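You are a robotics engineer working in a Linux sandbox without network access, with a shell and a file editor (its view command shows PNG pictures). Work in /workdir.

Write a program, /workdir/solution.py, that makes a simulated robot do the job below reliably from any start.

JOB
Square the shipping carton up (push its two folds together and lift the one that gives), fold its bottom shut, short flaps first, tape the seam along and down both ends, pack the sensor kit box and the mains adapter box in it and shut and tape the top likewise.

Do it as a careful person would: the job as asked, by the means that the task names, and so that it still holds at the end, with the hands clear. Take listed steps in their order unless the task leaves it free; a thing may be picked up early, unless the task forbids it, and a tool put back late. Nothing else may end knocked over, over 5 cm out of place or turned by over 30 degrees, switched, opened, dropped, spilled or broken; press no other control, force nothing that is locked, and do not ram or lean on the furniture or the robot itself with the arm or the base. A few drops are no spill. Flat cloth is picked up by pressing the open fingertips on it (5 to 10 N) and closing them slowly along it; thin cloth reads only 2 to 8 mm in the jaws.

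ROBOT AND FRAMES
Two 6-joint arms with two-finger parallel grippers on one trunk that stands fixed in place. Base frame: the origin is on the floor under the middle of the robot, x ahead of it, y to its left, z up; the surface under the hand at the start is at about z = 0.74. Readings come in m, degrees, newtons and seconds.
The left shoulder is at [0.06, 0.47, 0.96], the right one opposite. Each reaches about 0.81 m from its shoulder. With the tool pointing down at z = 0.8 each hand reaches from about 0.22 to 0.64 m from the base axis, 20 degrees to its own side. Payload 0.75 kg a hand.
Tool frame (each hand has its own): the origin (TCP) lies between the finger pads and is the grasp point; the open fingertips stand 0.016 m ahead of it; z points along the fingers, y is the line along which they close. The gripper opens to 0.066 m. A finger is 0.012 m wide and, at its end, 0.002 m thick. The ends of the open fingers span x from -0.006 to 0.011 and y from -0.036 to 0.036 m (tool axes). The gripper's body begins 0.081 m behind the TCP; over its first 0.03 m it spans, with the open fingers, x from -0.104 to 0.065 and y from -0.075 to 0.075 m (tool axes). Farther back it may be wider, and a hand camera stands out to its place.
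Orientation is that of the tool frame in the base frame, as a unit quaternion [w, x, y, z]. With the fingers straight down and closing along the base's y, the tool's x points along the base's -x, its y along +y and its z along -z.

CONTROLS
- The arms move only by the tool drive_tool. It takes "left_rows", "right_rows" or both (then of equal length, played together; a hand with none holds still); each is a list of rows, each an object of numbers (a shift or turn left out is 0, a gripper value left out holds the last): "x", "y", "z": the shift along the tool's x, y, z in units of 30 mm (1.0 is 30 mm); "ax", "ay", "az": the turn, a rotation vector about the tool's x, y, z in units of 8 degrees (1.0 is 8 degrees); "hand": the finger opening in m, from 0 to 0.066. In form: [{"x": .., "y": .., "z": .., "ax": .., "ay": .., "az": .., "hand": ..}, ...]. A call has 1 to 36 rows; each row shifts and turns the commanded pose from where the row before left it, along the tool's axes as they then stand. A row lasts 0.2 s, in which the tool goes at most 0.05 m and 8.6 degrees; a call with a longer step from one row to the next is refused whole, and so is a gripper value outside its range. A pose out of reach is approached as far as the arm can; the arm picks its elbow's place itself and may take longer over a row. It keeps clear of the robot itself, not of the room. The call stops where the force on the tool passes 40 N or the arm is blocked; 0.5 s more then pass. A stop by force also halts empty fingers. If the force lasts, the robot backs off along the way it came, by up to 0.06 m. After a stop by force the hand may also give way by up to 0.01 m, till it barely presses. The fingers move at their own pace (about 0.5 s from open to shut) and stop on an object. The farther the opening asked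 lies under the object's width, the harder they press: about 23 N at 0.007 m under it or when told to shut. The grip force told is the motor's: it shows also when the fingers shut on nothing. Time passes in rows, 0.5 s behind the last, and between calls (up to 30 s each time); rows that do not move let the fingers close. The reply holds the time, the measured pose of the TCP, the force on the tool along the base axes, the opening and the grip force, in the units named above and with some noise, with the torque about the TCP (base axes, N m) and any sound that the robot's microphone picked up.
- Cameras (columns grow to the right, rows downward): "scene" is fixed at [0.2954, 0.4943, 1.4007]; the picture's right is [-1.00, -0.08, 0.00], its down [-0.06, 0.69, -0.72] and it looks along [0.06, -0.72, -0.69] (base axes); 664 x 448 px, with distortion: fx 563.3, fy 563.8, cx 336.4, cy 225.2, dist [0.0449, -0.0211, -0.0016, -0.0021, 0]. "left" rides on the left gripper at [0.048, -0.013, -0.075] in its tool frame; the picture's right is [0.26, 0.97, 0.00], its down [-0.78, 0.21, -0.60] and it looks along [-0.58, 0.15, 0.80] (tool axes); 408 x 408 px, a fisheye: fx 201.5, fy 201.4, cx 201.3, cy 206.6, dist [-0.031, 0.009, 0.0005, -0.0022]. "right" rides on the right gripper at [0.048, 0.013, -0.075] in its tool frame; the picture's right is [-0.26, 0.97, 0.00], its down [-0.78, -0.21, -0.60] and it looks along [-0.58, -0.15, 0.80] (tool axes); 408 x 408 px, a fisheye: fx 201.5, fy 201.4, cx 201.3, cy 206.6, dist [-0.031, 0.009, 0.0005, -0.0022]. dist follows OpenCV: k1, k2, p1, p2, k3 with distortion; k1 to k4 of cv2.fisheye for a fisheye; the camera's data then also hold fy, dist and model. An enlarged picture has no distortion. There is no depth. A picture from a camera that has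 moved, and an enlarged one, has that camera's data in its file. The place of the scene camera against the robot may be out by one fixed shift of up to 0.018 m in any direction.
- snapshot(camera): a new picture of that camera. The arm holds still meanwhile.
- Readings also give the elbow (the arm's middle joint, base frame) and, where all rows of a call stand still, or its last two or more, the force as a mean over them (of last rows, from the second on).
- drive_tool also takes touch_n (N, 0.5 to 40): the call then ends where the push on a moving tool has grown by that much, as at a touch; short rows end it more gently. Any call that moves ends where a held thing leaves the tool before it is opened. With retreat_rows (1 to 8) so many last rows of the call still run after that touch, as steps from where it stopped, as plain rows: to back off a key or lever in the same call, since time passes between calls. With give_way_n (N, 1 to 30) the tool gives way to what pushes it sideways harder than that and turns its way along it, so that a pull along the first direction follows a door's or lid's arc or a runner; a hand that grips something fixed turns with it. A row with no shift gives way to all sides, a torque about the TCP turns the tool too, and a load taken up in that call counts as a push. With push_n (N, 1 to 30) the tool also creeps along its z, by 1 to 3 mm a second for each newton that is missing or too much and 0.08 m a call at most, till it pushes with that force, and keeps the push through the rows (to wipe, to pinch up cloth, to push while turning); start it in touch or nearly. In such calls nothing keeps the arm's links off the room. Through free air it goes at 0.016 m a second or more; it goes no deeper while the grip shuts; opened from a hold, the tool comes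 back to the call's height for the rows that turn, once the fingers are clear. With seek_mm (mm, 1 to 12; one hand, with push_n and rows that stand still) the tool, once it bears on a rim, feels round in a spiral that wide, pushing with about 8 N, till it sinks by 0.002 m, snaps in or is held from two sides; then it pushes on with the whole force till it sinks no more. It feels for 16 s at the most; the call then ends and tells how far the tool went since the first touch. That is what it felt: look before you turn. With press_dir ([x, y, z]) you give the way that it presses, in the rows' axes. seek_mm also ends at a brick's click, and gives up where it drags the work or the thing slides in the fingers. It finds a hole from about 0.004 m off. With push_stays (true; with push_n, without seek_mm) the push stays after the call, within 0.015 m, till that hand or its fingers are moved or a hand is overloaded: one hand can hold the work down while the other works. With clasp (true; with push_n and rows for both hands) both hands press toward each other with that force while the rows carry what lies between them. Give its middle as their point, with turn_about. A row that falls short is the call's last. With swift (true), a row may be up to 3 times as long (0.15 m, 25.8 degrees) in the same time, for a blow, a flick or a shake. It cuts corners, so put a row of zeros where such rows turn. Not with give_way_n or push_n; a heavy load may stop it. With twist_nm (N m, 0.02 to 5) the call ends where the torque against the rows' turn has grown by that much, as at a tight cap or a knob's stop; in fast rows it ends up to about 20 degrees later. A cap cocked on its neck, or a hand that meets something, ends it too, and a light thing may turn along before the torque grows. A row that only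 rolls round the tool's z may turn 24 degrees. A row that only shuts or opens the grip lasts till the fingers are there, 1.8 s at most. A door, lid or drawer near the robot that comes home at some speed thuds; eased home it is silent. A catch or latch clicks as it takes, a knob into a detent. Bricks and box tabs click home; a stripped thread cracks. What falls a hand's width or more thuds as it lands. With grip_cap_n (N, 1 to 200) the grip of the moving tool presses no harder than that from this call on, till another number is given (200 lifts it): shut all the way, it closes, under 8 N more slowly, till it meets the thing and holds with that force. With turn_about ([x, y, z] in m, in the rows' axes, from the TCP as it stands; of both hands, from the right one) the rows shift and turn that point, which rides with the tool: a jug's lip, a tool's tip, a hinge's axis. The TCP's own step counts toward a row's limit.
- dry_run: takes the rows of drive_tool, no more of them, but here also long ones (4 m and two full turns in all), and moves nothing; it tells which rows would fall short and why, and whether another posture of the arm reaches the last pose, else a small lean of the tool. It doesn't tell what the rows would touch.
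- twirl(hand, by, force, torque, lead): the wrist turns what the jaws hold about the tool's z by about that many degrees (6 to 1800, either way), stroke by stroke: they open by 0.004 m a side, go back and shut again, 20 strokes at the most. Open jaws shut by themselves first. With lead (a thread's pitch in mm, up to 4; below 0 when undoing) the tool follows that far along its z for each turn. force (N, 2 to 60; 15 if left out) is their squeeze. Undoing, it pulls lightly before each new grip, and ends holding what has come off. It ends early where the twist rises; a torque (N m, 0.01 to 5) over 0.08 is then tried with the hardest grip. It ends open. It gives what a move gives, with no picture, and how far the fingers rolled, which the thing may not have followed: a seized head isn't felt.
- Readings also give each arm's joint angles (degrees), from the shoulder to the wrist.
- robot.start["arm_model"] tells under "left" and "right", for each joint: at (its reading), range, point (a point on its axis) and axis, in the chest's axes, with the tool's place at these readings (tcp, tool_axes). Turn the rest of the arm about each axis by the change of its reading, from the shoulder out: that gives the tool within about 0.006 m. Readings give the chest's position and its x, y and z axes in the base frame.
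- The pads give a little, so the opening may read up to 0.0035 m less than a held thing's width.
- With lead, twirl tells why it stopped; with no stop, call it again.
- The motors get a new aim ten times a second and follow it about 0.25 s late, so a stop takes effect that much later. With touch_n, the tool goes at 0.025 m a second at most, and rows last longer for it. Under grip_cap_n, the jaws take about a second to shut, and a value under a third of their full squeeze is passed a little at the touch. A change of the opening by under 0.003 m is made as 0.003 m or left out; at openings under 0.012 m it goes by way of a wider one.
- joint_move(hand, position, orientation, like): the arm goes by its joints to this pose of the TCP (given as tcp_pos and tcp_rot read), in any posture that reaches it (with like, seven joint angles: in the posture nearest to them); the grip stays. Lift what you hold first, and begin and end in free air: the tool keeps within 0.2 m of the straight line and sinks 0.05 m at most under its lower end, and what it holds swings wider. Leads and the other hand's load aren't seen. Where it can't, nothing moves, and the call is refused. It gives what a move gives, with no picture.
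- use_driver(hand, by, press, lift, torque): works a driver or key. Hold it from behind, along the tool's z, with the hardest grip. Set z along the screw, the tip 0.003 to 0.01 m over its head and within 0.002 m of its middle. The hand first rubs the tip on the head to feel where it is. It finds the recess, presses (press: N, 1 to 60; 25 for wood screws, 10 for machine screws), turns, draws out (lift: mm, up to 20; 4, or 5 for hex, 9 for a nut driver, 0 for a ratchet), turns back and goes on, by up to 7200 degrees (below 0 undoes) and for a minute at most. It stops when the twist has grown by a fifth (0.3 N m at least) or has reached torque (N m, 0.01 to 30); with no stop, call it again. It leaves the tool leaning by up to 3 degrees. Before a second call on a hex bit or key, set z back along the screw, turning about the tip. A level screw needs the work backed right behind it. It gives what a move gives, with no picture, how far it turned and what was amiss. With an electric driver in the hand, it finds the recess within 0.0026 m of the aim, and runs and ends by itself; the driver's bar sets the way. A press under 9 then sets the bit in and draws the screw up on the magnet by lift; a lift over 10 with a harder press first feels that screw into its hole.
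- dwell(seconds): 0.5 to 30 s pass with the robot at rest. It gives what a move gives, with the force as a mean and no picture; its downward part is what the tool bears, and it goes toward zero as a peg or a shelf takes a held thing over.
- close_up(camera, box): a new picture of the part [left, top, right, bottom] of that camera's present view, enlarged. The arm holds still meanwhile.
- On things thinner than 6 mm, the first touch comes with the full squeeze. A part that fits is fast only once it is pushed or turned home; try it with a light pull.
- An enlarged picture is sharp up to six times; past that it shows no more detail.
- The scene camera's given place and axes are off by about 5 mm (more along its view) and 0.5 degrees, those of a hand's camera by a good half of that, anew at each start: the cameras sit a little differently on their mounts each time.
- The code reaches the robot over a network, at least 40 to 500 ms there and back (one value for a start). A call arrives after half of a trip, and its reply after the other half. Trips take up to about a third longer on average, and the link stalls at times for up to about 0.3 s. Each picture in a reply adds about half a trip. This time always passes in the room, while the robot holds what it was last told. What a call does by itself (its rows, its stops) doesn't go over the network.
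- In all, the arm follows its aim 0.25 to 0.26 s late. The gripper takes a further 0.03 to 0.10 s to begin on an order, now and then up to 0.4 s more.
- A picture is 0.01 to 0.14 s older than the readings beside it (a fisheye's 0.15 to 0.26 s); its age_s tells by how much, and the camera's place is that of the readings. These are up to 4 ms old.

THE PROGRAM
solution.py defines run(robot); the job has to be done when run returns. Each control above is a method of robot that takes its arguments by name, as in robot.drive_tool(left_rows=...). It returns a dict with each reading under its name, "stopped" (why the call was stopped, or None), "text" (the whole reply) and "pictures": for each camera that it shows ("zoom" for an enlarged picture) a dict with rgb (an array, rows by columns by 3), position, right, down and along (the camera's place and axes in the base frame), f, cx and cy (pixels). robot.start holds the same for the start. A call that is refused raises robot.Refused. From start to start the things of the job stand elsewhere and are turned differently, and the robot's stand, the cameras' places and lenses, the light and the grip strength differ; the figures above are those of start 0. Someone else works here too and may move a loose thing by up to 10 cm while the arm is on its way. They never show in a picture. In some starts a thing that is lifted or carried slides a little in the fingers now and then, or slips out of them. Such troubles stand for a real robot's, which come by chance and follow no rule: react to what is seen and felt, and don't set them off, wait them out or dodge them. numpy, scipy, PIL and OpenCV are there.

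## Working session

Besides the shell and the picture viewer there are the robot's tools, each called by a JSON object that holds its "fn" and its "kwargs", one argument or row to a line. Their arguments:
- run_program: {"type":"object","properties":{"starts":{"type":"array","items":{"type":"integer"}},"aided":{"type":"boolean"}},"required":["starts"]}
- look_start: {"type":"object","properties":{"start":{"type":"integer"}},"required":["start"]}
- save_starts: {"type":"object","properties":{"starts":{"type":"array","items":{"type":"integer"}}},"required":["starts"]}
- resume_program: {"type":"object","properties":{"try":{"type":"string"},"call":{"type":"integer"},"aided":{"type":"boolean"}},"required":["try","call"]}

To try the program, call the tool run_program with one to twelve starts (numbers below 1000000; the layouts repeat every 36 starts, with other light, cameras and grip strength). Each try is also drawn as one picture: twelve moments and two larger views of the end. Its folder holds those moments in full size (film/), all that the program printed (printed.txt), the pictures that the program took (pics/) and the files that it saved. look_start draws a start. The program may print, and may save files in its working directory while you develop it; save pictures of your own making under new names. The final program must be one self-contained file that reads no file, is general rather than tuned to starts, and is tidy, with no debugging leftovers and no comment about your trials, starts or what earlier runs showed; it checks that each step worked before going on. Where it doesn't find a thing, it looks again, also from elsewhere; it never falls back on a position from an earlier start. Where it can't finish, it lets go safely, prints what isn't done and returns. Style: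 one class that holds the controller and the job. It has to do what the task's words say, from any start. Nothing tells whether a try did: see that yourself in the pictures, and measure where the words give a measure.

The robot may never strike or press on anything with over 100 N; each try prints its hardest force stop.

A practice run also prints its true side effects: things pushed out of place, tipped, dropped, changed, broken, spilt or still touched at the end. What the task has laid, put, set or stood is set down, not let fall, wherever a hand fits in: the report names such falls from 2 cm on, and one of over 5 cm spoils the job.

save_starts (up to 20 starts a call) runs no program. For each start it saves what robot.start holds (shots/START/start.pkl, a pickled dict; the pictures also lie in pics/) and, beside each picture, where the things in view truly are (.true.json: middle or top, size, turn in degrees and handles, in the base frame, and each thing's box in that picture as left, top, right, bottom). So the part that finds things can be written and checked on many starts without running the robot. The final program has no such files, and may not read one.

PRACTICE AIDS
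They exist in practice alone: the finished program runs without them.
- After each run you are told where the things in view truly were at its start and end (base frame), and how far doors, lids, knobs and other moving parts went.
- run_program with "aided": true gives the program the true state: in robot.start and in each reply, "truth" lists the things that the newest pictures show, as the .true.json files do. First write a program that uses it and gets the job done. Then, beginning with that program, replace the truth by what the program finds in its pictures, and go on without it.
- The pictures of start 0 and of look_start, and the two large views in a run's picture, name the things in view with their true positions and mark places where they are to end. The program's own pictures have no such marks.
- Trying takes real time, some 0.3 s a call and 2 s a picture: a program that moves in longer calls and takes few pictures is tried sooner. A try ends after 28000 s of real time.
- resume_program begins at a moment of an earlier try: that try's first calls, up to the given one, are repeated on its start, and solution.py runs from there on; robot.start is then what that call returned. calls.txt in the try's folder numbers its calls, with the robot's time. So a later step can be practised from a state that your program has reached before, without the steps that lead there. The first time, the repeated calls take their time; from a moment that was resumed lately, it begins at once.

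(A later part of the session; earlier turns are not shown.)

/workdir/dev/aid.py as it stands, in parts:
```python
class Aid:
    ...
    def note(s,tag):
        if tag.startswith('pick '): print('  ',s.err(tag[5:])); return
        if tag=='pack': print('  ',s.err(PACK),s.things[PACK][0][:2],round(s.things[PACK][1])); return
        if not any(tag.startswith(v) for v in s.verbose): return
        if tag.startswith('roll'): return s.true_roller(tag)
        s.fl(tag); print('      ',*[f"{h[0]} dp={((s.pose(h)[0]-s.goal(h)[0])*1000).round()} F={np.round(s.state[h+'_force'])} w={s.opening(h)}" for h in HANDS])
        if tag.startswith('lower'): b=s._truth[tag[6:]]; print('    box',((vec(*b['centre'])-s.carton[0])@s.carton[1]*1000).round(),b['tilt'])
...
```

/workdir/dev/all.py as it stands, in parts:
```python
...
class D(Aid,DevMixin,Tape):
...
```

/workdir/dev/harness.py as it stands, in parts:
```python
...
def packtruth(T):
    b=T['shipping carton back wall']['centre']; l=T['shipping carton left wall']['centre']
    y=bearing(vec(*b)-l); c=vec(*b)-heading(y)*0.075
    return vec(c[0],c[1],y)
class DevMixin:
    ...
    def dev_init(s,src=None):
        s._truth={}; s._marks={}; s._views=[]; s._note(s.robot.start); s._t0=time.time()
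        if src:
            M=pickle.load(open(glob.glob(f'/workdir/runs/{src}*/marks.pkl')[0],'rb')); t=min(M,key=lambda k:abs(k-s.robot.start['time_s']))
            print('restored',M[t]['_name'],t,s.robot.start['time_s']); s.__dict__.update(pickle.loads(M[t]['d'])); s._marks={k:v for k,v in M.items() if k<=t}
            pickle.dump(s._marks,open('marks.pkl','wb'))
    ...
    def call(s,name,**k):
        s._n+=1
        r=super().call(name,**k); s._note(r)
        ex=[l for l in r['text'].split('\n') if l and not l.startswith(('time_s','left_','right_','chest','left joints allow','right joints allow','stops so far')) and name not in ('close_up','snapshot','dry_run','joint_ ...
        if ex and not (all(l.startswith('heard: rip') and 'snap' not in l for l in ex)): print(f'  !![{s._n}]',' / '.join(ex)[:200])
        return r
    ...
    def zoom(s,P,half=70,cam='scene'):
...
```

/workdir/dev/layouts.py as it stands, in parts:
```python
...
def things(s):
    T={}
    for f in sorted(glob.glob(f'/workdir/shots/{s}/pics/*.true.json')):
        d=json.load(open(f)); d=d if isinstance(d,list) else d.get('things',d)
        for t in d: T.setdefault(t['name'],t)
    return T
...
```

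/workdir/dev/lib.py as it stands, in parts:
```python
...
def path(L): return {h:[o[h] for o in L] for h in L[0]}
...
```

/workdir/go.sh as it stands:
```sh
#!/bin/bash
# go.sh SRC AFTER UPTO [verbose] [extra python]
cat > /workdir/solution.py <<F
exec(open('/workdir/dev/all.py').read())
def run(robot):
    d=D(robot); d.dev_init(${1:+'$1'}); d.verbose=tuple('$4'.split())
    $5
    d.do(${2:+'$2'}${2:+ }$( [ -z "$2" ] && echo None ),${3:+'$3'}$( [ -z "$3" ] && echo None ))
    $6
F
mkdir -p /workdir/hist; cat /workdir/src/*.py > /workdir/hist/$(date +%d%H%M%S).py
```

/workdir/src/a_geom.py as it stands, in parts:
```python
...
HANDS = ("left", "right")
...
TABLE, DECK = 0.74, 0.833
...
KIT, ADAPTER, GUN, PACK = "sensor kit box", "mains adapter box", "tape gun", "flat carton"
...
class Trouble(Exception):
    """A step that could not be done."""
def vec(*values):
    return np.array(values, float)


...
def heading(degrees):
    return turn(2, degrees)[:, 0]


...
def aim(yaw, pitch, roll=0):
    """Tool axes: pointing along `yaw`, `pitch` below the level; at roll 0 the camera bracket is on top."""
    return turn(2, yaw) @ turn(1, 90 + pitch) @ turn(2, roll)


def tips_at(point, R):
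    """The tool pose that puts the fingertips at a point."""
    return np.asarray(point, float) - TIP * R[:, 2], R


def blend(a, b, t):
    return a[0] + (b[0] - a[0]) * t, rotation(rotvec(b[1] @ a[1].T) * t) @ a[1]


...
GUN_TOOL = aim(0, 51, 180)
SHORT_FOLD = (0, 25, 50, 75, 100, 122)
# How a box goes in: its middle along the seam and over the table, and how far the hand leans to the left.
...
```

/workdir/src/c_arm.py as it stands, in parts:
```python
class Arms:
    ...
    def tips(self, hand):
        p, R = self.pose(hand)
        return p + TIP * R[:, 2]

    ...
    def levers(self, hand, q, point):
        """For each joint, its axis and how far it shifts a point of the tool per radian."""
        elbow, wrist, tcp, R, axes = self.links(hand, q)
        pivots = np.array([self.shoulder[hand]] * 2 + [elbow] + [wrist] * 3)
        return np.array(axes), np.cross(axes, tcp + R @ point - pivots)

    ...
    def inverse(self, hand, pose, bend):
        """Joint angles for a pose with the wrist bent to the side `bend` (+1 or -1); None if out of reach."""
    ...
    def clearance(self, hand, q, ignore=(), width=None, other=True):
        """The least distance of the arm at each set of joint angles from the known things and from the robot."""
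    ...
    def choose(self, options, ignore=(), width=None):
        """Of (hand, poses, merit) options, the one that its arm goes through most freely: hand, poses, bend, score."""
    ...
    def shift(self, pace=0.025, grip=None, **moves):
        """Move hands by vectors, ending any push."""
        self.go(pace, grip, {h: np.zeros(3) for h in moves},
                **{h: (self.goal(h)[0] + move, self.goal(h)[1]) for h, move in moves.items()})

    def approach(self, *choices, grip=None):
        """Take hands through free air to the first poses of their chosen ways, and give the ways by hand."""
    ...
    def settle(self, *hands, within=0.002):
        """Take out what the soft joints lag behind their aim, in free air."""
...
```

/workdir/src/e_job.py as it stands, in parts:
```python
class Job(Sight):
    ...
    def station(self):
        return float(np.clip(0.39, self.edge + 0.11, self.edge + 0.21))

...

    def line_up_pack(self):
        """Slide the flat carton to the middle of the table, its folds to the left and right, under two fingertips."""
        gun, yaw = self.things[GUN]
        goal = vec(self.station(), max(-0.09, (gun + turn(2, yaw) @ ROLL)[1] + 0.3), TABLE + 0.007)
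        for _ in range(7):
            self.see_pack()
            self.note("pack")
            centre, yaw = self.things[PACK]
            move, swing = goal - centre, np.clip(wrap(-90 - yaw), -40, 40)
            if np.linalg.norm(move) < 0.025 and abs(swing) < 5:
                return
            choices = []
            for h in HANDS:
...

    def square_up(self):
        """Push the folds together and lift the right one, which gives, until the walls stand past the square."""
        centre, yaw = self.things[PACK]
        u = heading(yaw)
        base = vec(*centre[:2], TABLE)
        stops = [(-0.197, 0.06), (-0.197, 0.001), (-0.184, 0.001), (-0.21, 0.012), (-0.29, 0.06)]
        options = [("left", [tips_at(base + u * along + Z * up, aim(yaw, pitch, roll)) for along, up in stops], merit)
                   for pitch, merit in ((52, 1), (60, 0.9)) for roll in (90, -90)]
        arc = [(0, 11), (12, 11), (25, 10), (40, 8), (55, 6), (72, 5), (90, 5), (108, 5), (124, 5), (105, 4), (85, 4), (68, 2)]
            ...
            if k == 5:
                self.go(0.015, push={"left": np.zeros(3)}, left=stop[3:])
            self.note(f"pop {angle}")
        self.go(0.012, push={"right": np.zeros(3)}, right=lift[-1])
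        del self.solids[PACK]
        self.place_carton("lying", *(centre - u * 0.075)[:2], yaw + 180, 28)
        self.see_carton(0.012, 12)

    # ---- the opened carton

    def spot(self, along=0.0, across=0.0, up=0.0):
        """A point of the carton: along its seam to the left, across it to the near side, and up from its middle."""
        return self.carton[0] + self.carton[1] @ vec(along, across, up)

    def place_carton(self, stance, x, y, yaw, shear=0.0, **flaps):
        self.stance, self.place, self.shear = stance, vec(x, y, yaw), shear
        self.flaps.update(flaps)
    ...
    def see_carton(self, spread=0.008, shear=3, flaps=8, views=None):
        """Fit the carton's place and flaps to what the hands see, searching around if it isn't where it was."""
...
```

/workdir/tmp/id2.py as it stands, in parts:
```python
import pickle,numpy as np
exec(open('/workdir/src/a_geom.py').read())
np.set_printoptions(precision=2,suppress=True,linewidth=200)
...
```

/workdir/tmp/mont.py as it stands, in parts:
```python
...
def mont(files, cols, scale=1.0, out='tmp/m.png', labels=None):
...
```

```bash
cd /workdir; cat > solution.py <<'E'
exec(open('/workdir/dev/all.py').read())
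def run(robot):
    d=D(robot); d.dev_init('060')
    def rep(): return f"{d.state['left_force'][1]:.0f}/{-d.state['right_force'][1]:.0f}"
    for lp,lr,rp,rr,rw in ((52,90,66,0,0.03),(40,90,66,0,0.03),(40,90,58,0,0.03),(40,90,42,90,0),(52,90,52,90,0),(33,90,66,0,0.03),(52,90,66,0,0.03)):
      out=[]
      try:
        d.call('snapshot',camera='scene'); x,y,yaw=packtruth(d._truth); u=heading(yaw); base=vec(x,y,TABLE)
        back=u*np.clip(y+0.095,-0.03,0.03)
        zr=0.0093*np.cos(np.radians(rp)) if rr==0 else 0.001
        cl=d.choose([('left',[tips_at(base+u*a+Z*up,aim(yaw,lp,r)) for a,up in ((-0.205,0.04),(-0.205,0.001),(-0.183,0.001))],1) for r in (lr,-lr)],[PACK,'table'],0)
        cr=d.choose([('right',[tips_at(base+u*a+Z*up,aim(yaw+180,rp,r)) for a,up in ((0.205,0.04),(0.205,zr),(0.183,zr),(0.182,zr+0.025))],1) for r in (rr,-rr)],[PACK,'table'],rw)
        d.approach(cr,grip=rw); d.approach(cl,grip=0); L,R=cl[1],cr[1]
        d.go(0.01,push={h:-2*Z for h in HANDS},left=L[1],right=R[1])
        out=[f'y={y:.3f} z={(d.tips("left")[2]-TABLE)*1000:.1f},{(d.tips("right")[2]-TABLE-zr)*1000:.1f}']
        d.go(0.007,push={'left':5*u-2*Z,'right':-5*u-2*Z},left=L[2],right=R[2])
        for F in (5,7,9,11,13,15):
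            d.go(0.007,push={'left':F*u-2*Z,'right':-F*u},left=L[2],right=R[3]); d.call('snapshot',camera='scene')
            w=d.T('left wall')['now']; out.append(f"{F}:{rep()} w{w:.1f} t{d._truth['shipping carton']['tilt']}")
            if w>5: break
        d.go(0.007,push={'left':4*u-2*Z,'right':-4*u},left=L[2],right=R[2])
        d.go(0.007,push={'left':4*u-2*Z,'right':-2*u},left=(L[2][0]+back,L[2][1]),right=(R[2][0]+back,R[2][1]))
        d.shift(0.01,left=-u*0.02,right=u*0.03)
        d.shift(0.02,left=Z*0.04,right=Z*0.04)
      except Trouble as e:
        out.append(str(e)[:30])
        try: d.shift(0.01,left=Z*0.03-u*0.02,right=Z*0.02+u*0.03)
        except Trouble: pass
      print(lp,lr,rp,rr,*out,sep=' | ')
E
```

```text
(no output)
```

{"fn": "resume_program", "kwargs": {
  "try": "060_start9",
  "call": 102,
  "aided": true
}}

```text
start 9: the program ran to its end; ended at 283 s after 48 calls; force stops 3, the hardest at 46 N; side effects: pk node is still touched; pk adapter is still touched; picture: runs/064_start9/film.png
truly, at the start (base frame, m): sensor kit box middle [0.631, 0.087, 0.76], turned 86.0 degrees; shipping carton inside top [0.406, -0.058, 0.818], turned -90.0 degrees; mains adapter box middle [0.5, 0.184, 0.76], turned 149.0 degrees; shipping carton back bottom flap middle [0.36, -0.208, 0.751], turned to 0.0 degrees (shut 90.0, open 0.0); shipping carton left bottom flap middle [0.366, -0.028, 0.748], turned to 0.0 degrees (shut 90.0, open 0.0); shipping carton front bottom flap middle [0.361, -0.058, 0.742], turned to 0.0 degrees (shut 90.0, open 0.0); blue patch lead middle [0.363, 0.322, 0.743]; shipping carton right bottom flap middle [0.364, -0.238, 0.744], turned to -0.0 degrees (shut 90.0, open 0.0); shipping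 carton back wall middle [0.449, -0.209, 0.751], turned to 178.0 degrees (shut 90.0, open 0.0); shipping carton left wall middle [0.45, -0.029, 0.748], turned to 2.0 degrees (shut 90.0, open 0.0); blue patch plug middle [0.472, 0.298, 0.746], turned -90.0 degrees; shipping carton right wall middle [0.449, -0.239, 0.744], turned to 2.0 degrees (shut 90.0, open 0.0); blue patch plug middle [0.472, 0.346, 0.746], turned -90.0 degrees; shipping carton left top flap middle [0.535, -0.029, 0.748], turned to 0.0 degrees (shut 90.0, open 0.0); shipping carton back top flap middle [0.538, -0.209, 0.751], turned to 0.0 degrees (shut 90.0, open 0.0); shipping carton front top flap middle [0.539, -0.059, 0.742], turned to 0.0 degrees (shut 90.0, open 0.0)
truly, at the end (base frame, m): shipping carton middle [0.393, -0.053, 0.742], turned -90.0 degrees; sensor kit box middle [0.093, -0.02, 0.853], turned -1.0 degrees; shipping carton inside top [0.349, -0.053, 0.818], turned -90.0 degrees; mains adapter box middle [0.102, 0.08, 0.853], turned -1.0 degrees; shipping carton left wall middle [0.393, -0.023, 0.748], turned to 2.0 degrees (shut 90.0, open 0.0); shipping carton right wall middle [0.394, -0.233, 0.744], turned to 2.0 degrees (shut 90.0, open 0.0); shipping carton left bottom flap middle [0.308, -0.023, 0.748], turned to 0.0 degrees (shut 90.0, open 0.0); shipping carton left top flap middle [0.478, -0.022, 0.748], turned to 0.0 degrees (shut 90.0, open 0.0); shipping carton right top flap middle [0.479, -0.232, 0.744], turned to 0.0 degrees (shut 90.0, open 0.0); shipping carton back wall middle [0.394, -0.203, 0.751], turned to 178.0 degrees (shut 90.0, open 0.0); shipping carton right bottom flap middle [0.31, -0.233, 0.744], turned to 0.1 degrees (shut 90.0, open 0.0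); red tape gun middle [0.526, -0.413, 0.769], turned -12.0 degrees; shipping carton front bottom flap middle [0.304, -0.053, 0.742], turned to 0.1 degrees (shut 90.0, open 0.0); shipping carton front top flap middle [0.482, -0.052, 0.742], turned to 0.0 degrees (shut 90.0, open 0.0); shipping carton back top flap middle [0.483, -0.202, 0.751], turned to 0.0 degrees (shut 90.0, open 0.0); shipping carton back bottom flap middle [0.305, -0.203, 0.751], turned to 0.0 degrees (shut 90.0, open 0.0)
truly, parts that move: shipping carton back bottom flap turns from 90 (shut) to 0 (open) degrees: 0 at the start, 0 to 0 on the way, 0 at the end; shipping carton left bottom flap turns from 90 (shut) to 0 (open) degrees: 0 at the start, 0 to 0 on the way, 0 at the end; shipping carton front bottom flap turns from 90 (shut) to 0 (open) degrees: 0 at the start, 0 to 0.1 on the way, 0.1 at the end; shipping carton right bottom flap turns from 90 (shut) to 0 (open) degrees: -0 at the start, -0 to 0.1 on the way, 0.1 at the end; shipping carton back wall turns from 90 (shut) to 0 (open) degrees: 178 at the start, 178 to 178 on the way, 178 at the end; shipping carton left wall turns from 90 (shut) to 0 (open) degrees: 2 at the start, 2 to 2 on the way, 2 at the end; shipping carton right wall turns from 90 (shut) to 0 (open) degrees: 2 at the start, 2 to 2 on the way, 2 at the end; shipping carton left top flap turns from 90 (shut) to 0 (open) degrees: 0 at the start, 0 to 0 on the way, 0 at the end
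restored lined 198.0 198.5
  !![114] stopped in row 4 (right hand): the force on the tool passed its limit at 40 N (the readings are from after the stop); the commanded pose is now the measured one
52 | 90 | 66 | 0 | y=-0.095 z=1.9,2.1 | the arm stopped: stopped in ro
  !![125] stopped in row 4 (right hand): the force on the tool passed its limit at 46 N (the readings are from after the stop); the commanded pose is now the measured one
40 | 90 | 66 | 0 | y=-0.109 z=1.8,1.9 | the arm stopped: stopped in ro
40 | 90 | 58 | 0 | no hand can reach
40 | 90 | 42 | 90 | no hand can reach
52 | 90 | 52 | 90 | no hand can reach
33 | 90 | 66 | 0 | no hand can reach
  !![149] stopped in row 4 (right hand): the force on the tool passed its limit at 40 N (the readings are from after the stop); the commanded pose is now the measured one
52 | 90 | 66 | 0 | y=-0.116 z=2.0,1.9 | the arm stopped: stopped in ro
```

```bash
cd /workdir; sed -n 103,118p runs/064_start9/calls.txt | cut -c1-250; cat > tmp/t1.py <<'E'
import pickle,glob
exec(open('/workdir/dev/all.py').read())
class F: start=pickle.load(open('/workdir/shots/0/start.pkl','rb'))
def load(run,name):
    d=D(F); M=pickle.load(open(glob.glob(f'/workdir/runs/{run}*/marks.pkl')[0],'rb')); t=[k for k in M if M[k]['_name']==name][-1]; d.__dict__.update(pickle.loads(M[t]['d'])); return d
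E
cat > tmp/t2.py <<'E'
exec(open('tmp/t1.py').read())
d=load('060','lined')
print(d.offset, d.edge)
for rp,rr in ((88,0),(80,0),(72,0),(66,0),(58,0),(52,90),(42,90),(66,180)):
  for b in (1,-1):
    P=tips_at(vec(0.39,-0.095-0.19,0.744),aim(90,rp,rr)); q=d.inverse('right',P,b)
    if q is not None:
        J=d.levers('right',q,TIP*Z)[1]; C=J.T@np.diag(1/STIFFNESS)@J
        print(rp,rr,b,q.round(),'clr',d.clearance('right',q,[PACK,'table'],0.03,False).round(3),'C mm/N',(C[1]*1000).round(2),(C[2]*1000).round(2))
for rp,rr in ((80,0),(70,180),(52,90),(40,90)):
  for b in (1,-1):
    P=tips_at(vec(0.39,-0.095+0.19,0.744),aim(-90,rp,rr)); q=d.inverse('left',P,b)
    if q is not None:
        J=d.levers('left',q,TIP*Z)[1]; C=J.T@np.diag(1/STIFFNESS)@J
        print('L',rp,rr,b,q.round(),'clr',d.clearance('left',q,[PACK,'table'],0.03,False).round(3),'C mm/N',(C[1]*1000).round(2),(C[2]*1000).round(2))
E
python3 tmp/t2.py
```

```text
103 199.2 s snapshot
104 202.9 s drive_tool
105 204.4 s drive_tool
106 205.7 s drive_tool
107 207.1 s drive_tool
108 208.4 s drive_tool
109 215.2 s drive_tool
110 216.6 s drive_tool
111 218.0 s drive_tool
112 219.4 s drive_tool
113 221.2 s drive_tool
114 223.2 s drive_tool
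115 224.9 s drive_tool
116 225.3 s snapshot
117 226.7 s drive_tool
118 227.8 s joint_move
{'left': array([-0.5398, -0.1741, -0.0683,  0.2348,  2.0929, -0.2646]), 'right': array([-0.0025, -0.2464, -0.1682,  0.3654,  0.676 , -1.548 ])} 0.2499999999999999
88 0 1 [ 28.  28. 115.   3.  37. -64.] clr 0.055 C mm/N [-0.54  3.12  0.38] [0.69 0.38 0.8 ]
80 0 1 [ 24.  27. 118.  17.  32. -80.] clr 0.04 C mm/N [-0.76  2.87  0.36] [0.74 0.36 0.8 ]
80 0 -1 [  24.   27.  118. -163.  -32.  100.] clr 0.04 C mm/N [-0.76  2.87  0.36] [0.74 0.36 0.8 ]
72 0 1 [  20.   27.  120.   34.   31. -100.] clr 0.025 C mm/N [-1.09  2.77  0.33] [0.69 0.33 0.8 ]
72 0 -1 [  20.   27.  120. -146.  -31.   80.] clr 0.025 C mm/N [-1.09  2.77  0.33] [0.69 0.33 0.8 ]
66 0 1 [  16.   27.  122.   47.   32. -114.] clr 0.014 C mm/N [-1.3   2.82  0.35] [0.6  0.35 0.81]
66 0 -1 [  16.   27.  122. -133.  -32.   66.] clr 0.014 C mm/N [-1.3   2.82  0.35] [0.6  0.35 0.81]
58 0 1 [  12.   29.  123.   60.   37. -130.] clr -0.001 C mm/N [-1.43  2.9   0.42] [0.49 0.42 0.87]
58 0 -1 [  12.   29.  123. -120.  -37.   50.] clr -0.001 C mm/N [-1.43  2.9   0.42] [0.49 0.42 0.87]
52 90 1 [  9.  31. 124.  68.  41. -50.] clr -0.015 C mm/N [-1.45  2.91  0.47] [0.44 0.47 0.94]
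52 90 -1 [   9.   31.  124. -112.  -41.  130.] clr -0.015 C mm/N [-1.45  2.91  0.47] [0.44 0.47 0.94]
42 90 1 [  4.  36. 123.  76.  50. -62.] clr -0.035 C mm/N [-1.44  2.83  0.49] [0.4  0.49 1.08]
42 90 -1 [   4.   36.  123. -104.  -50.  118.] clr -0.035 C mm/N [-1.44  2.83  0.49] [0.4  0.49 1.08]
66 180 1 [ 16.  27. 122.  47.  32.  66.] clr 0.0 C mm/N [-1.3   2.82  0.35] [0.6  0.35 0.81]
66 180 -1 [  16.   27.  122. -133.  -32. -114.] clr 0.0 C mm/N [-1.3   2.82  0.35] [0.6  0.35 0.81]
L 80 0 1 [ 46.  41.  89.  10.  44. -51.] clr 0.077 C mm/N [ 1.92  3.55 -0.81] [ 0.75 -0.81  1.43]
L 80 0 -1 [  46.   41.   89. -170.  -44.  129.] clr 0.077 C mm/N [ 1.92  3.55 -0.81] [ 0.75 -0.81  1.43]
L 70 180 1 [ 42.  39.  96.  27.  34. 112.] clr 0.058 C mm/N [ 1.97  3.22 -0.8 ] [ 0.84 -0.8   1.46]
L 70 180 -1 [  42.   39.   96. -153.  -34.  -68.] clr 0.058 C mm/N [ 1.97  3.22 -0.8 ] [ 0.84 -0.8   1.46]
L 52 90 1 [ 36.  39. 106.  72.  32. 154.] clr 0.034 C mm/N [ 2.5   3.02 -0.76] [ 0.6  -0.76  1.5 ]
L 52 90 -1 [  36.   39.  106. -108.  -32.  -26.] clr 0.034 C mm/N [ 2.5   3.02 -0.76] [ 0.6  -0.76  1.5 ]
L 40 90 1 [ 32.  42. 109.  94.  40. 130.] clr 0.01 C mm/N [ 2.52  3.02 -0.86] [ 0.51 -0.86  1.72]
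L 40 90 -1 [ 32.  42. 109. -86. -40. -50.] clr 0.01 C mm/N [ 2.52  3.02 -0.86] [ 0.51 -0.86  1.72]
```

View /workdir/runs/064_start9/film.png

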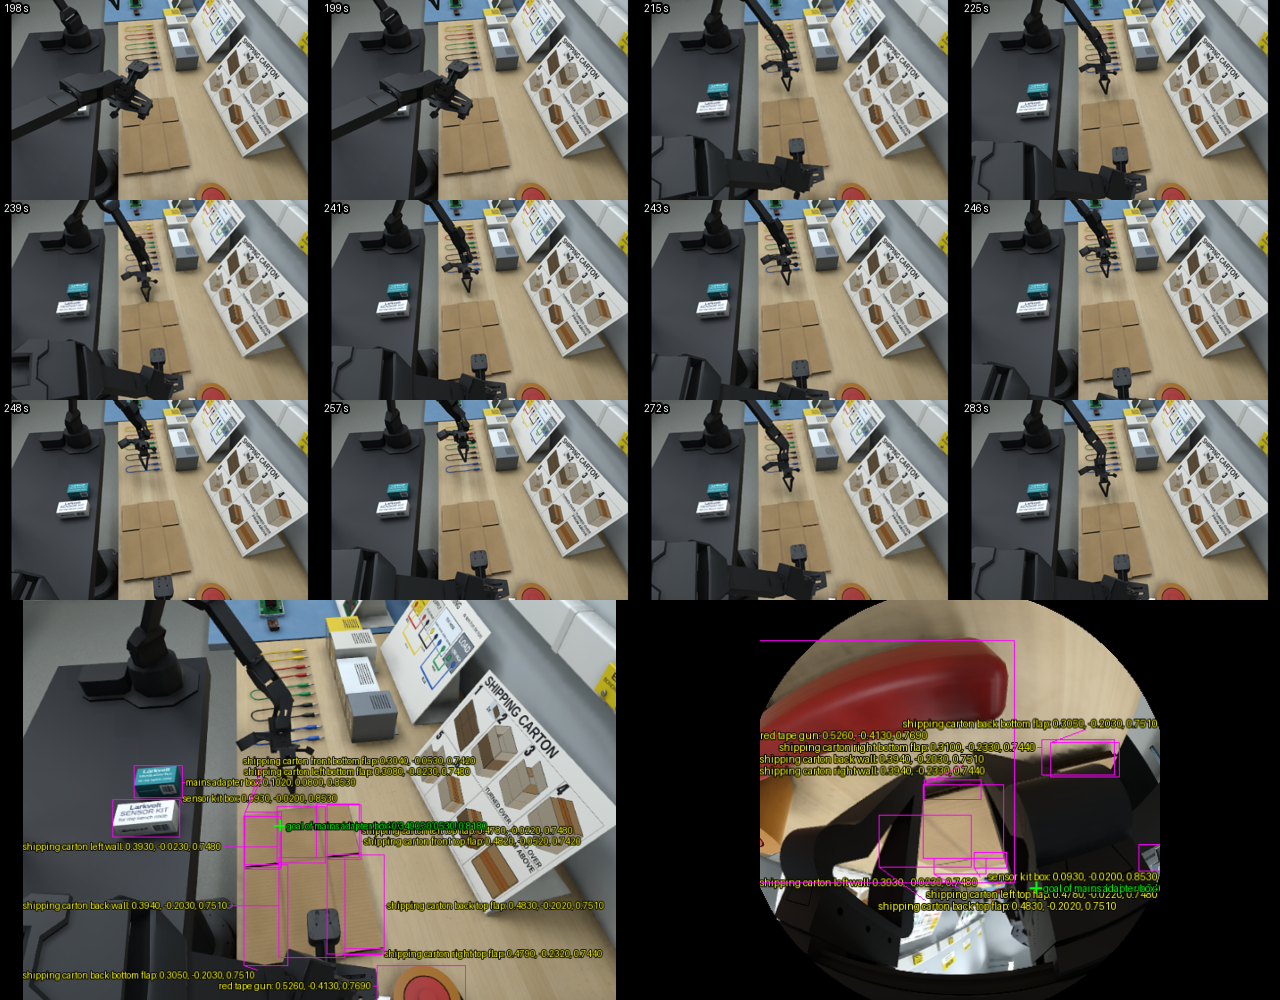

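```bash
cd /workdir; cat > solution.py <<'E'
exec(open('/workdir/dev/all.py').read())
def run(robot):
    d=D(robot); d.dev_init('060')
    def rep(): return f"{d.state['left_force'][1]:.0f}/{-d.state['right_force'][1]:.0f}"
    for lp,lr,rp,rr,rw in ((52,90,66,0,0.03),(40,90,66,0,0.03),(40,90,58,0,0.03),(40,90,45,90,0),(52,90,52,90,0),(52,90,72,0,0.03),(52,90,66,0,0.03)):
      out=[]
      try:
        d.call('snapshot',camera='scene'); x,y,yaw=packtruth(d._truth); u=heading(yaw); base=vec(x,y,TABLE)
        back=u*np.clip(y+0.04,-0.04,0.04)
        zr=0.0093*np.cos(np.radians(rp)) if rr==0 else 0.001
        cl=d.choose([('left',[tips_at(base+u*a+Z*up,aim(yaw,lp,r)) for a,up in ((-0.195,0.04),(-0.195,0.001),(-0.182,0.001))],1) for r in (lr,-lr)],[PACK,'table'],0)
        cr=d.choose([('right',[tips_at(base+u*a+Z*up,aim(yaw+180,rp,r)) for a,up in ((0.195,0.04),(0.195,zr),(0.182,zr),(0.181,zr+0.025))],1) for r in (rr,-rr)],[PACK,'table'],rw)
        d.approach(cr,grip=rw); d.approach(cl,grip=0); L,R=cl[1],cr[1]
        d.go(0.01,push={h:-1*Z for h in HANDS},left=L[1],right=R[1])
        out=[f'y={y:.3f} z={(d.tips("left")[2]-TABLE)*1000:.1f},{(d.tips("right")[2]-TABLE-zr)*1000:.1f}']
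        d.go(0.001,push={'left':5*u-1*Z,'right':-5*u-1*Z},left=L[2],right=R[2]); d.zoom(base+u*0.18,20)
        for F in (5,7,9,11,13,15):
            d.go(0.007,push={'left':F*u-2*Z,'right':-F*u},left=L[2],right=R[3]); d.call('snapshot',camera='scene')
            w=d.T('left wall')['now']; out.append(f"{F}:{rep()} w{w:.1f} t{d._truth['shipping carton']['tilt']}")
            if w>5: break
        d.go(0.007,push={'left':4*u-2*Z,'right':-4*u},left=L[2],right=R[2])
        d.go(0.007,push={'left':4*u-2*Z,'right':-4*u},left=(L[2][0]+back,L[2][1]),right=(R[2][0]+back,R[2][1]))
        d.shift(0.01,left=-u*0.02,right=u*0.02)
        d.shift(0.02,left=Z*0.04,right=Z*0.04)
      except Trouble as e:
        out.append(str(e)[:30])
        try: d.shift(0.01,left=Z*0.03-u*0.02,right=Z*0.02+u*0.02)
        except Trouble: pass
      print(lp,lr,rp,rr,*out,sep=' | ')
E
```

```text
(no output)
```

{"fn": "resume_program", "kwargs": {
  "try": "060_start9",
  "call": 102,
  "aided": true
}}

```text
start 9: the program ran to its end; ended at 369 s after 113 calls; force stops 4, the hardest at 41 N; side effects: pk node is still touched; pk adapter is still touched; picture: runs/065_start9/film.png
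truly, at the start (base frame, m): sensor kit box middle [0.631, 0.087, 0.76], turned 86.0 degrees; shipping carton inside top [0.406, -0.058, 0.818], turned -90.0 degrees; mains adapter box middle [0.5, 0.184, 0.76], turned 149.0 degrees; shipping carton back bottom flap middle [0.36, -0.208, 0.751], turned to 0.0 degrees (shut 90.0, open 0.0); shipping carton left bottom flap middle [0.366, -0.028, 0.748], turned to 0.0 degrees (shut 90.0, open 0.0); shipping carton front bottom flap middle [0.361, -0.058, 0.742], turned to 0.0 degrees (shut 90.0, open 0.0); blue patch lead middle [0.363, 0.322, 0.743]; shipping carton right bottom flap middle [0.364, -0.238, 0.744], turned to -0.0 degrees (shut 90.0, open 0.0); shipping carton back wall middle [0.449, -0.209, 0.751], turned to 178.0 degrees (shut 90.0, open 0.0); shipping carton left wall middle [0.45, -0.029, 0.748], turned to 2.0 degrees (shut 90.0, open 0.0); blue patch plug middle [0.472, 0.298, 0.746], turned -90.0 degrees; shipping carton right wall middle [0.449, -0.239, 0.744], turned to 2.0 degrees (shut 90.0, open 0.0); blue patch plug middle [0.472, 0.346, 0.746], turned -90.0 degrees; shipping carton left top flap middle [0.535, -0.029, 0.748], turned to 0.0 degrees (shut 90.0, open 0.0); shipping carton back top flap middle [0.538, -0.209, 0.751], turned to 0.0 degrees (shut 90.0, open 0.0); shipping carton front top flap middle [0.539, -0.059, 0.742], turned to 0.0 degrees (shut 90.0, open 0.0)
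truly, at the end (base frame, m): shipping carton middle [0.391, 0.035, 0.742], turned -92.0 degrees; sensor kit box middle [0.093, -0.02, 0.853], turned -1.0 degrees; shipping carton inside top [0.347, 0.037, 0.818], turned -92.0 degrees; mains adapter box middle [0.102, 0.08, 0.853], turned -1.0 degrees; shipping carton left wall middle [0.392, 0.065, 0.748], turned to 2.0 degrees (shut 90.0, open 0.0); shipping carton right wall middle [0.383, -0.145, 0.744], turned to 2.0 degrees (shut 90.0, open 0.0); blue patch plug middle [0.472, 0.298, 0.746], turned -90.0 degrees; shipping carton left top flap middle [0.477, 0.062, 0.748], turned to 0.0 degrees (shut 90.0, open 0.0); shipping carton right top flap middle [0.468, -0.148, 0.744], turned to 0.1 degrees (shut 90.0, open 0.0); shipping carton left bottom flap middle [0.308, 0.069, 0.748], turned to 0.0 degrees (shut 90.0, open 0.0); shipping carton right bottom flap middle [0.299, -0.141, 0.744], turned to 0.0 degrees (shut 90.0, open 0.0); blue patch lead middle [0.363, 0.322, 0.743]; shipping carton back wall middle [0.385, -0.114, 0.751], turned to 178.0 degrees (shut 90.0, open 0.0); shipping carton back top flap middle [0.474, -0.118, 0.751], turned to 0.0 degrees (shut 90.0, open 0.0); shipping carton front top flap middle [0.48, 0.032, 0.742], turned to 0.3 degrees (shut 90.0, open 0.0); shipping carton back bottom flap middle [0.296, -0.111, 0.751], turned to 0.0 degrees (shut 90.0, open 0.0)
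truly, parts that move: shipping carton back bottom flap turns from 90 (shut) to 0 (open) degrees: 0 at the start, 0 to 0 on the way, 0 at the end; shipping carton left bottom flap turns from 90 (shut) to 0 (open) degrees: 0 at the start, 0 to 0 on the way, 0 at the end; shipping carton front bottom flap turns from 90 (shut) to 0 (open) degrees: 0 at the start, 0 to 0.1 on the way, 0 at the end; shipping carton right bottom flap turns from 90 (shut) to 0 (open) degrees: -0 at the start, -0 to 0.1 on the way, 0 at the end; shipping carton back wall turns from 90 (shut) to 0 (open) degrees: 178 at the start, 168.1 to 178 on the way, 178 at the end; shipping carton left wall turns from 90 (shut) to 0 (open) degrees: 2 at the start, 2 to 11.9 on the way, 2 at the end; shipping carton right wall turns from 90 (shut) to 0 (open) degrees: 2 at the start, 2 to 2 on the way, 2 at the end; shipping carton left top flap turns from 90 (shut) to 0 (open) degrees: 0 at the start, 0 to 0 on the way, 0 at the end
restored lined 198.0 198.5
52 | 90 | 66 | 0 | y=-0.095 z=2.0,2.5 | 5:11/11 w2.0 t4 | 7:12/15 w2.0 t4 | 9:16/17 w2.0 t4 | 11:18/22 w2.0 t4 | 13:23/22 w2.0 t4 | 15:26/26 w11.9 t0
40 | 90 | 66 | 0 | y=-0.058 z=2.2,2.2 | 5:11/10 w2.0 t4 | 7:12/13 w2.0 t4 | 9:18/18 w2.0 t4 | 11:19/19 w2.0 t4 | 13:23/21 w2.0 t4 | 15:24/25 w2.0 t4
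40 | 90 | 58 | 0 | y=-0.043 z=2.0,2.1 | 5:11/8 w2.0 t3 | 7:12/11 w9.4 t0
  !![182] stopped in row 13 (right hand): the force on the tool passed its limit at 40 N (the readings are from after the stop); the commanded pose is now the measured one
40 | 90 | 45 | 90 | y=-0.042 z=2.0,1.7 | the arm stopped: stopped in ro
  !![191] stopped in row 12 (right hand): the force on the tool passed its limit at 41 N (the readings are from after the stop); the commanded pose is now the measured one
52 | 90 | 52 | 90 | y=-0.039 z=1.9,1.6 | the arm stopped: stopped in ro
  !![204] stopped in row 8 (right hand): the force on the tool passed its limit at 40 N (the readings are from after the stop); the commanded pose is now the measured one
52 | 90 | 72 | 0 | y=-0.039 z=2.1,2.3 | the arm stopped: stopped in ro
  !![214] stopped in row 9 (right hand): the force on the tool passed its limit at 40 N (the readings are from after the stop); the commanded pose is now the measured one
52 | 90 | 66 | 0 | y=-0.039 z=1.9,2.1 | the arm stopped: stopped in ro
```

```bash
cd /workdir; ls runs/065_start9/pics | grep zoom.png; python3 -c "
import glob,sys; sys.path.insert(0,'tmp'); from mont import mont
mont(sorted(glob.glob('runs/065_start9/pics/*zoom.png')),3,0.62)"
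```

```text
146_zoom.png
173_zoom.png
199_zoom.png
```

View /workdir/tmp/m.png

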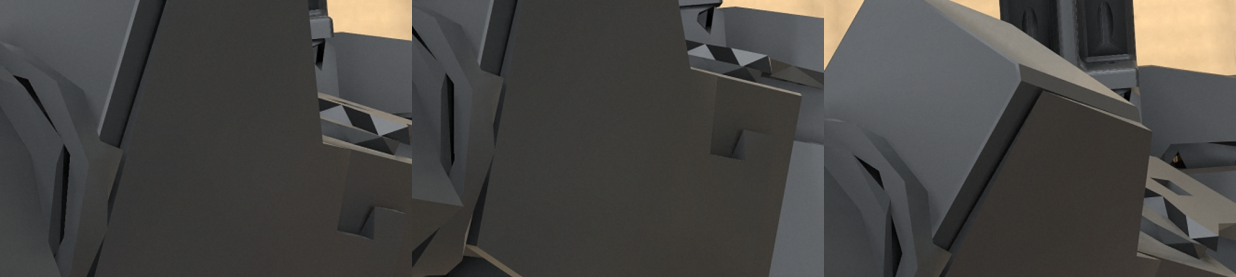

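```bash
cd /workdir; cat > solution.py <<'E'
exec(open('/workdir/dev/all.py').read())
def run(robot):
    d=D(robot); d.dev_init('060')
    def rep(): return f"{d.state['left_force'][1]:.0f}/{-d.state['right_force'][1]:.0f}"
    T=[(52,66,4)]+[(lp,rp,h) for lp,rp in ((40,58),(52,58),(40,50),(32,58)) for h in (1,3,5,7)]
    for lp,rp,h in T:
      out=[]
      try:
        d.call('snapshot',camera='scene'); x,y,yaw=packtruth(d._truth); u=heading(yaw); base=vec(x,y,TABLE)
        back=u*np.clip(y+0.02,-0.07,0.07)
        zr=0.0093*np.cos(np.radians(rp))+0.002+h/1000
        cl=d.choose([('left',[tips_at(base+u*a+Z*up,aim(yaw,lp,r)) for a,up in ((-0.195,0.04),(-0.195,0.001),(-0.172,0.001))],1) for r in (90,-90)],[PACK,'table'],0)
        cr=d.choose([('right',[tips_at(base+u*a+Z*up,aim(yaw+180,rp)) for a,up in ((0.191,0.04),(0.191,zr),(0.191,zr+0.025))],1)],[PACK,'table'],0.03)
        d.approach(cr,grip=0.03); d.approach(cl,grip=0); L,R=cl[1],cr[1]
        d.go(0.01,push={'left':-1*Z},left=L[1],right=R[1]); d.settle('right',within=0.0007)
        out=[f'y={y:.3f} h={(d.tips("right")[2]-TABLE-zr)*1000+h:.1f}']
        d.go(0.004,push={'left':2*u-1*Z},left=L[2])
        d.go(0.004,push={'left':4*u-1*Z,'right':-4*u},left=[L[2]]*3,right=R[1]); out.append(f'{(d.tips("right")[2]-TABLE-zr)*1000+h:.1f}')
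        for F in (4,6,8,11,14):
            d.go(0.007,push={'left':F*u-1.5*Z,'right':-F*u},left=L[2],right=R[2]); d.call('snapshot',camera='scene')
            w=d.T('left wall')['now']
            if w>5: break
        out.append(f"{F}:{rep()} w{w:.1f} t{d._truth['shipping carton']['tilt']}")
        d.go(0.007,push={'left':4*u-1*Z,'right':-4*u},left=L[2],right=(R[1][0]+Z*0.004,R[1][1]))
        d.go(0.007,push={'left':2*u,'right':-2*u},left=(L[2][0]+back+Z*0.002,L[2][1]),right=(R[1][0]+Z*0.004+back,R[1][1]))
        d.shift(0.01,left=-u*0.02+Z*0.01,right=u*0.01+Z*0.01)
      except Trouble as e:
        out.append(str(e)[:30])
        try: d.shift(0.01,left=Z*0.03-u*0.02,right=Z*0.02+u*0.02)
        except Trouble: pass
      print(lp,rp,h,*out,sep=' | ')
E
```

```text
(no output)
```

{"fn": "resume_program", "kwargs": {
  "try": "060_start9",
  "call": 102,
  "aided": true
}}

```text
start 9: the program ran to its end; ended at 762 s after 404 calls; force stops 0; side effects: pk node is still touched; pk adapter is still touched; picture: runs/066_start9/film.png
truly, at the start (base frame, m): sensor kit box middle [0.631, 0.087, 0.76], turned 86.0 degrees; shipping carton inside top [0.406, -0.058, 0.818], turned -90.0 degrees; mains adapter box middle [0.5, 0.184, 0.76], turned 149.0 degrees; shipping carton back bottom flap middle [0.36, -0.208, 0.751], turned to 0.0 degrees (shut 90.0, open 0.0); shipping carton left bottom flap middle [0.366, -0.028, 0.748], turned to 0.0 degrees (shut 90.0, open 0.0); shipping carton front bottom flap middle [0.361, -0.058, 0.742], turned to 0.0 degrees (shut 90.0, open 0.0); blue patch lead middle [0.363, 0.322, 0.743]; shipping carton right bottom flap middle [0.364, -0.238, 0.744], turned to -0.0 degrees (shut 90.0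, open 0.0); shipping carton back wall middle [0.449, -0.209, 0.751], turned to 178.0 degrees (shut 90.0, open 0.0); shipping carton left wall middle [0.45, -0.029, 0.748], turned to 2.0 degrees (shut 90.0, open 0.0); blue patch plug middle [0.472, 0.298, 0.746], turned -90.0 degrees; shipping carton right wall middle [0.449, -0.239, 0.744], turned to 2.0 degrees (shut 90.0, open 0.0); blue patch plug middle [0.472, 0.346, 0.746], turned -90.0 degrees; shipping carton left top flap middle [0.535, -0.029, 0.748], turned to 0.0 degrees (shut 90.0, open 0.0); shipping carton back top flap middle [0.538, -0.209, 0.751], turned to 0.0 degrees (shut 90.0, open 0.0); shipping carton front top flap middle [0.539, -0.059, 0.742], turned to 0.0 degrees (shut 90.0, open 0.0)
truly, at the end (base frame, m): shipping carton middle [0.336, 0.009, 0.742], turned -70.0 degrees; sensor kit box middle [0.093, -0.02, 0.853], turned -1.0 degrees; shipping carton inside top [0.294, -0.007, 0.818], turned -70.0 degrees; mains adapter box middle [0.102, 0.08, 0.853], turned -1.0 degrees; shipping carton right wall middle [0.398, -0.16, 0.744], turned to 2.0 degrees (shut 90.0, open 0.0); shipping carton back wall middle [0.388, -0.132, 0.751], turned to 178.0 degrees (shut 90.0, open 0.0); shipping carton right top flap middle [0.478, -0.13, 0.744], turned to 0.1 degrees (shut 90.0, open 0.0); shipping carton right bottom flap middle [0.319, -0.189, 0.744], turned to 0.0 degrees (shut 90.0, open 0.0); shipping carton back top flap middle [0.471, -0.101, 0.751], turned to 0.0 degrees (shut 90.0, open 0.0); shipping carton back bottom flap middle [0.305, -0.163, 0.751], turned to 0.0 degrees (shut 90.0, open 0.0); shipping carton left wall middle [0.325, 0.037, 0.748], turned to 2.0 degrees (shut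 90.0, open 0.0); red tape gun middle [0.526, -0.412, 0.769], turned -12.0 degrees; shipping carton left top flap middle [0.405, 0.067, 0.748], turned to 0.0 degrees (shut 90.0, open 0.0); shipping carton left bottom flap middle [0.246, 0.008, 0.748], turned to 0.0 degrees (shut 90.0, open 0.0); blue patch lead middle [0.363, 0.322, 0.743]; shipping carton front top flap middle [0.419, 0.04, 0.742], turned to 0.2 degrees (shut 90.0, open 0.0)
truly, parts that move: shipping carton back bottom flap turns from 90 (shut) to 0 (open) degrees: 0 at the start, 0 to 0 on the way, 0 at the end; shipping carton left bottom flap turns from 90 (shut) to 0 (open) degrees: 0 at the start, 0 to 0 on the way, 0 at the end; shipping carton front bottom flap turns from 90 (shut) to 0 (open) degrees: 0 at the start, 0 to 0.1 on the way, 0 at the end; shipping carton right bottom flap turns from 90 (shut) to 0 (open) degrees: -0 at the start, -0 to 0.1 on the way, 0 at the end; shipping carton back wall turns from 90 (shut) to 0 (open) degrees: 178 at the start, 169 to 178 on the way, 178 at the end; shipping carton left wall turns from 90 (shut) to 0 (open) degrees: 2 at the start, 2 to 11 on the way, 2 at the end; shipping carton right wall turns from 90 (shut) to 0 (open) degrees: 2 at the start, 2 to 2 on the way, 2 at the end; shipping carton left top flap turns from 90 (shut) to 0 (open) degrees: 0 at the start, 0 to 0 on the way, 0 at the end
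restored lined 198.0 198.5
52 | 66 | 4 | y=-0.095 h=4.5 | 4.9 | 14:2/-0 w2.0 t1
40 | 58 | 1 | y=-0.117 h=0.5 | 0.4 | 8:15/11 w11.0 t0
40 | 58 | 3 | y=-0.060 h=3.5 | 4.0 | 14:1/-1 w2.0 t2
40 | 58 | 5 | y=-0.091 h=5.5 | 5.9 | 14:2/0 w2.0 t2
  !![211] left hand out of reach, approached as far as the arm can: row 2 (row 2: the arm would meet the robot's body; short by 0.01 m and 0.0 degrees)
  !![229] left hand out of reach, approached as far as the arm can: row 9 (row 9: the arm would meet the robot's body; short by 0.007 m and 0.0 degrees)
40 | 58 | 7 | y=-0.107 h=6.2 | 8.0 | 14:2/-2 w2.0 t0
  !![236] left hand out of reach, approached as far as the arm can: row 26 (row 26: the arm can't take that pose from this posture; short by 0.007 m and 6.0 degrees)
  !![241] left hand out of reach, approached as far as the arm can: row 1 (row 1: the arm can't take that pose from this posture; short by 0.005 m and 1.0 degrees)
52 | 58 | 1 | y=-0.062 h=19.1 | 18.8 | 14:2/-1 w2.0 t0
52 | 58 | 3 | y=-0.062 h=21.5 | 22.4 | 14:3/-3 w2.0 t0
52 | 58 | 5 | y=-0.062 h=23.9 | 23.9 | 14:3/-1 w2.0 t0
52 | 58 | 7 | y=-0.062 h=26.3 | 27.1 | 14:4/-1 w2.0 t0
  !![360] left hand out of reach, approached as far as the arm can: row 36 (row 36: joint 4 at its end (1 is at the shoulder); short by 0.012 m and 3.0 degrees)
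  !![385] left hand out of reach, approached as far as the arm can: row 1 (row 1: joint 4 at its end (1 is at the shoulder); short by 0.009 m and 1.0 degrees)
40 | 50 | 1 | y=-0.062 h=19.6 | 20.5 | 14:4/-1 w2.0 t0
40 | 50 | 3 | y=-0.062 h=16.6 | 17.3 | 14:3/-1 w2.0 t0
40 | 50 | 5 | y=-0.062 h=18.3 | 19.5 | 14:4/-2 w2.0 t0
40 | 50 | 7 | y=-0.062 h=18.2 | 19.8 | 14:4/-2 w2.0 t0
32 | 58 | 1 | no hand can reach
32 | 58 | 3 | no hand can reach
  !![499] left hand out of reach, approached as far as the arm can: row 2 (row 2: the arm can't take that pose from this posture; short by 0.007 m and 0.0 degrees)
32 | 58 | 5 | no hand can reach
  !![506] left hand out of reach, approached as far as the arm can: row 1 (row 1: the arm can't take that pose from this posture; short by 0.008 m and 0.0 degrees)
32 | 58 | 7 | no hand can reach
```

```bash
cd /workdir; python3 - <<'E'
s=open('src/e_job.py').read()
a=s.index("    def line_up_pack(self):"); b=s.index("        for _ in range(7):")
s=s[:a]+'''    def line_up_pack(self):
        """Slide the flat carton to the middle of the table, its folds to the left and right, under two fingertips."""
        goals = [vec(self.station(), y, TABLE + 0.007) for y in (-0.06, -0.03, 0, 0.03, 0.06)]
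        goal = max(goals, key=lambda goal: min(10, *(choice[3] for choice in self.opening_choices(goal + Y * -0.015, -90, 54))))
'''+s[b:]
a=s.index("    def square_up(self):"); b=s.index("    # ---- the opened carton")
s=s[:a]+'''    def opening_choices(self, centre, yaw, pitch):
        """Ways for the left hand to stop its fold, and for the right one to lift the other about the crease under it."""
        u, base = heading(yaw), vec(*centre[:2], TABLE)
        angles = [angle for angle, _ in OPENING]
        stops = [(-0.197, 0.06, 40), (-0.197, 0.001, 40), (-0.172, 0.001, 40)]
        stops += [(-0.172, 0.001, np.interp(angle, (12, 55), (40, 56))) for angle in angles if angle < 80][:7]
        stops += [(-0.2, 0.012, 56), (-0.28, 0.06, 56)]
        lifts = [(0.194, 0.06, pitch), (0.194, 0.011 * heading(pitch)[0], pitch), (0.194, 0.011 * heading(pitch)[0], pitch)]
        lifts += [(*((0.04, 0.002) + 0.154 * heading(angle)[:2]), np.interp(angle, (12, 55, 110), (pitch, 78, 88))) for angle in angles]
        lifts.append((0.16, 0.175, 80))
        left = [("left", [tips_at(base + u * s + Z * up, aim(yaw, p, roll)) for s, up, p in stops], 1) for roll in (90, -90)]
        right = [("right", [tips_at(base + u * s + Z * up, aim(yaw + 180, p)) for s, up, p in lifts], 1)]
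        return self.choose(left, [PACK, "table"], 0), self.choose(right, [PACK, "table"], 0.03)

    def square_up(self, pitch=58):
        """Push the folds together and lift the right one, which gives, until the walls stand past the square.

        With its heel on the table, a finger at this pitch meets the fold on its crease, where the least force does."""
        centre, yaw = self.things[PACK]
        u, free = heading(yaw), {h: np.zeros(3) for h in HANDS}
        left, right = self.opening_choices(centre, yaw, pitch)
        lift, stop = self.approach(right, grip=0.03)["right"], self.approach(left, grip=0)["left"]
        self.go(0.01, push={h: -Z for h in HANDS}, left=stop[1], right=lift[1])
        self.go(0.004, push={"left": 2 * u - Z}, left=stop[2])
        self.go(push={"left": 4 * u - Z, "right": -4 * u}, left=[stop[2]] * 3, right=lift[2])
        spans = []
        for k, (angle, force) in enumerate(OPENING):
            along, up, _ = force * heading(angle)
            poses = {"right": lift[k + 3], "left": stop[k + 3]} if k < 7 else {"right": lift[k + 3]}
            self.go(0.007 if k < 7 else 0.012, push={"left": along * u - 2 * Z, "right": -along * u - up * Z}, **poses)
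            spans.append(np.linalg.norm(self.tips("left") - self.tips("right")))
            self.note(f"pop {angle} {spans[-1]:.3f}")
            if spans[0] < 0.345 or (k == 4 and spans[4] > spans[1] - 0.01):
                self.go(0.01, push={"left": 3 * u - Z, "right": -3 * u}, left=stop[2], right=lift[3])
                self.go(0.01, push=free, left=stop[1::-1], right=[blend(lift[1], lift[0], 0.2), lift[0]])
                raise Trouble("the flat carton doesn't open")
            if k == 6:
                self.go(0.015, push={"left": free["left"]}, left=stop[-2:])
        self.go(0.012, push=free, right=lift[-1])
        del self.solids[PACK]
        self.place_carton("lying", *(centre - u * 0.065)[:2], yaw + 180, 28)
        self.see_carton(0.012, 12)

'''+s[b:]
open('src/e_job.py','w').write(s)
s=open('src/a_geom.py').read()
s=s.replace("SHORT_FOLD =","# Opening the flat carton: the angle of its short walls, and the push along them (N).\nOPENING = [(11, 6), (11, 9), (11, 12), (25, 11), (40, 9), (55, 6), (72, 5), (90, 5), (108, 5), (124, 5), (105, 4), (85, 4), (68, 2)]\nSHORT_FOLD =")
open('src/a_geom.py','w').write(s)
E
./go.sh 060 parkK stood "pop clasp"; cat solution.py
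```

```text
exec(open('/workdir/dev/all.py').read())
def run(robot):
    d=D(robot); d.dev_init('060'); d.verbose=tuple('pop clasp'.split())
    
    d.do('parkK' ,'stood')
    
```

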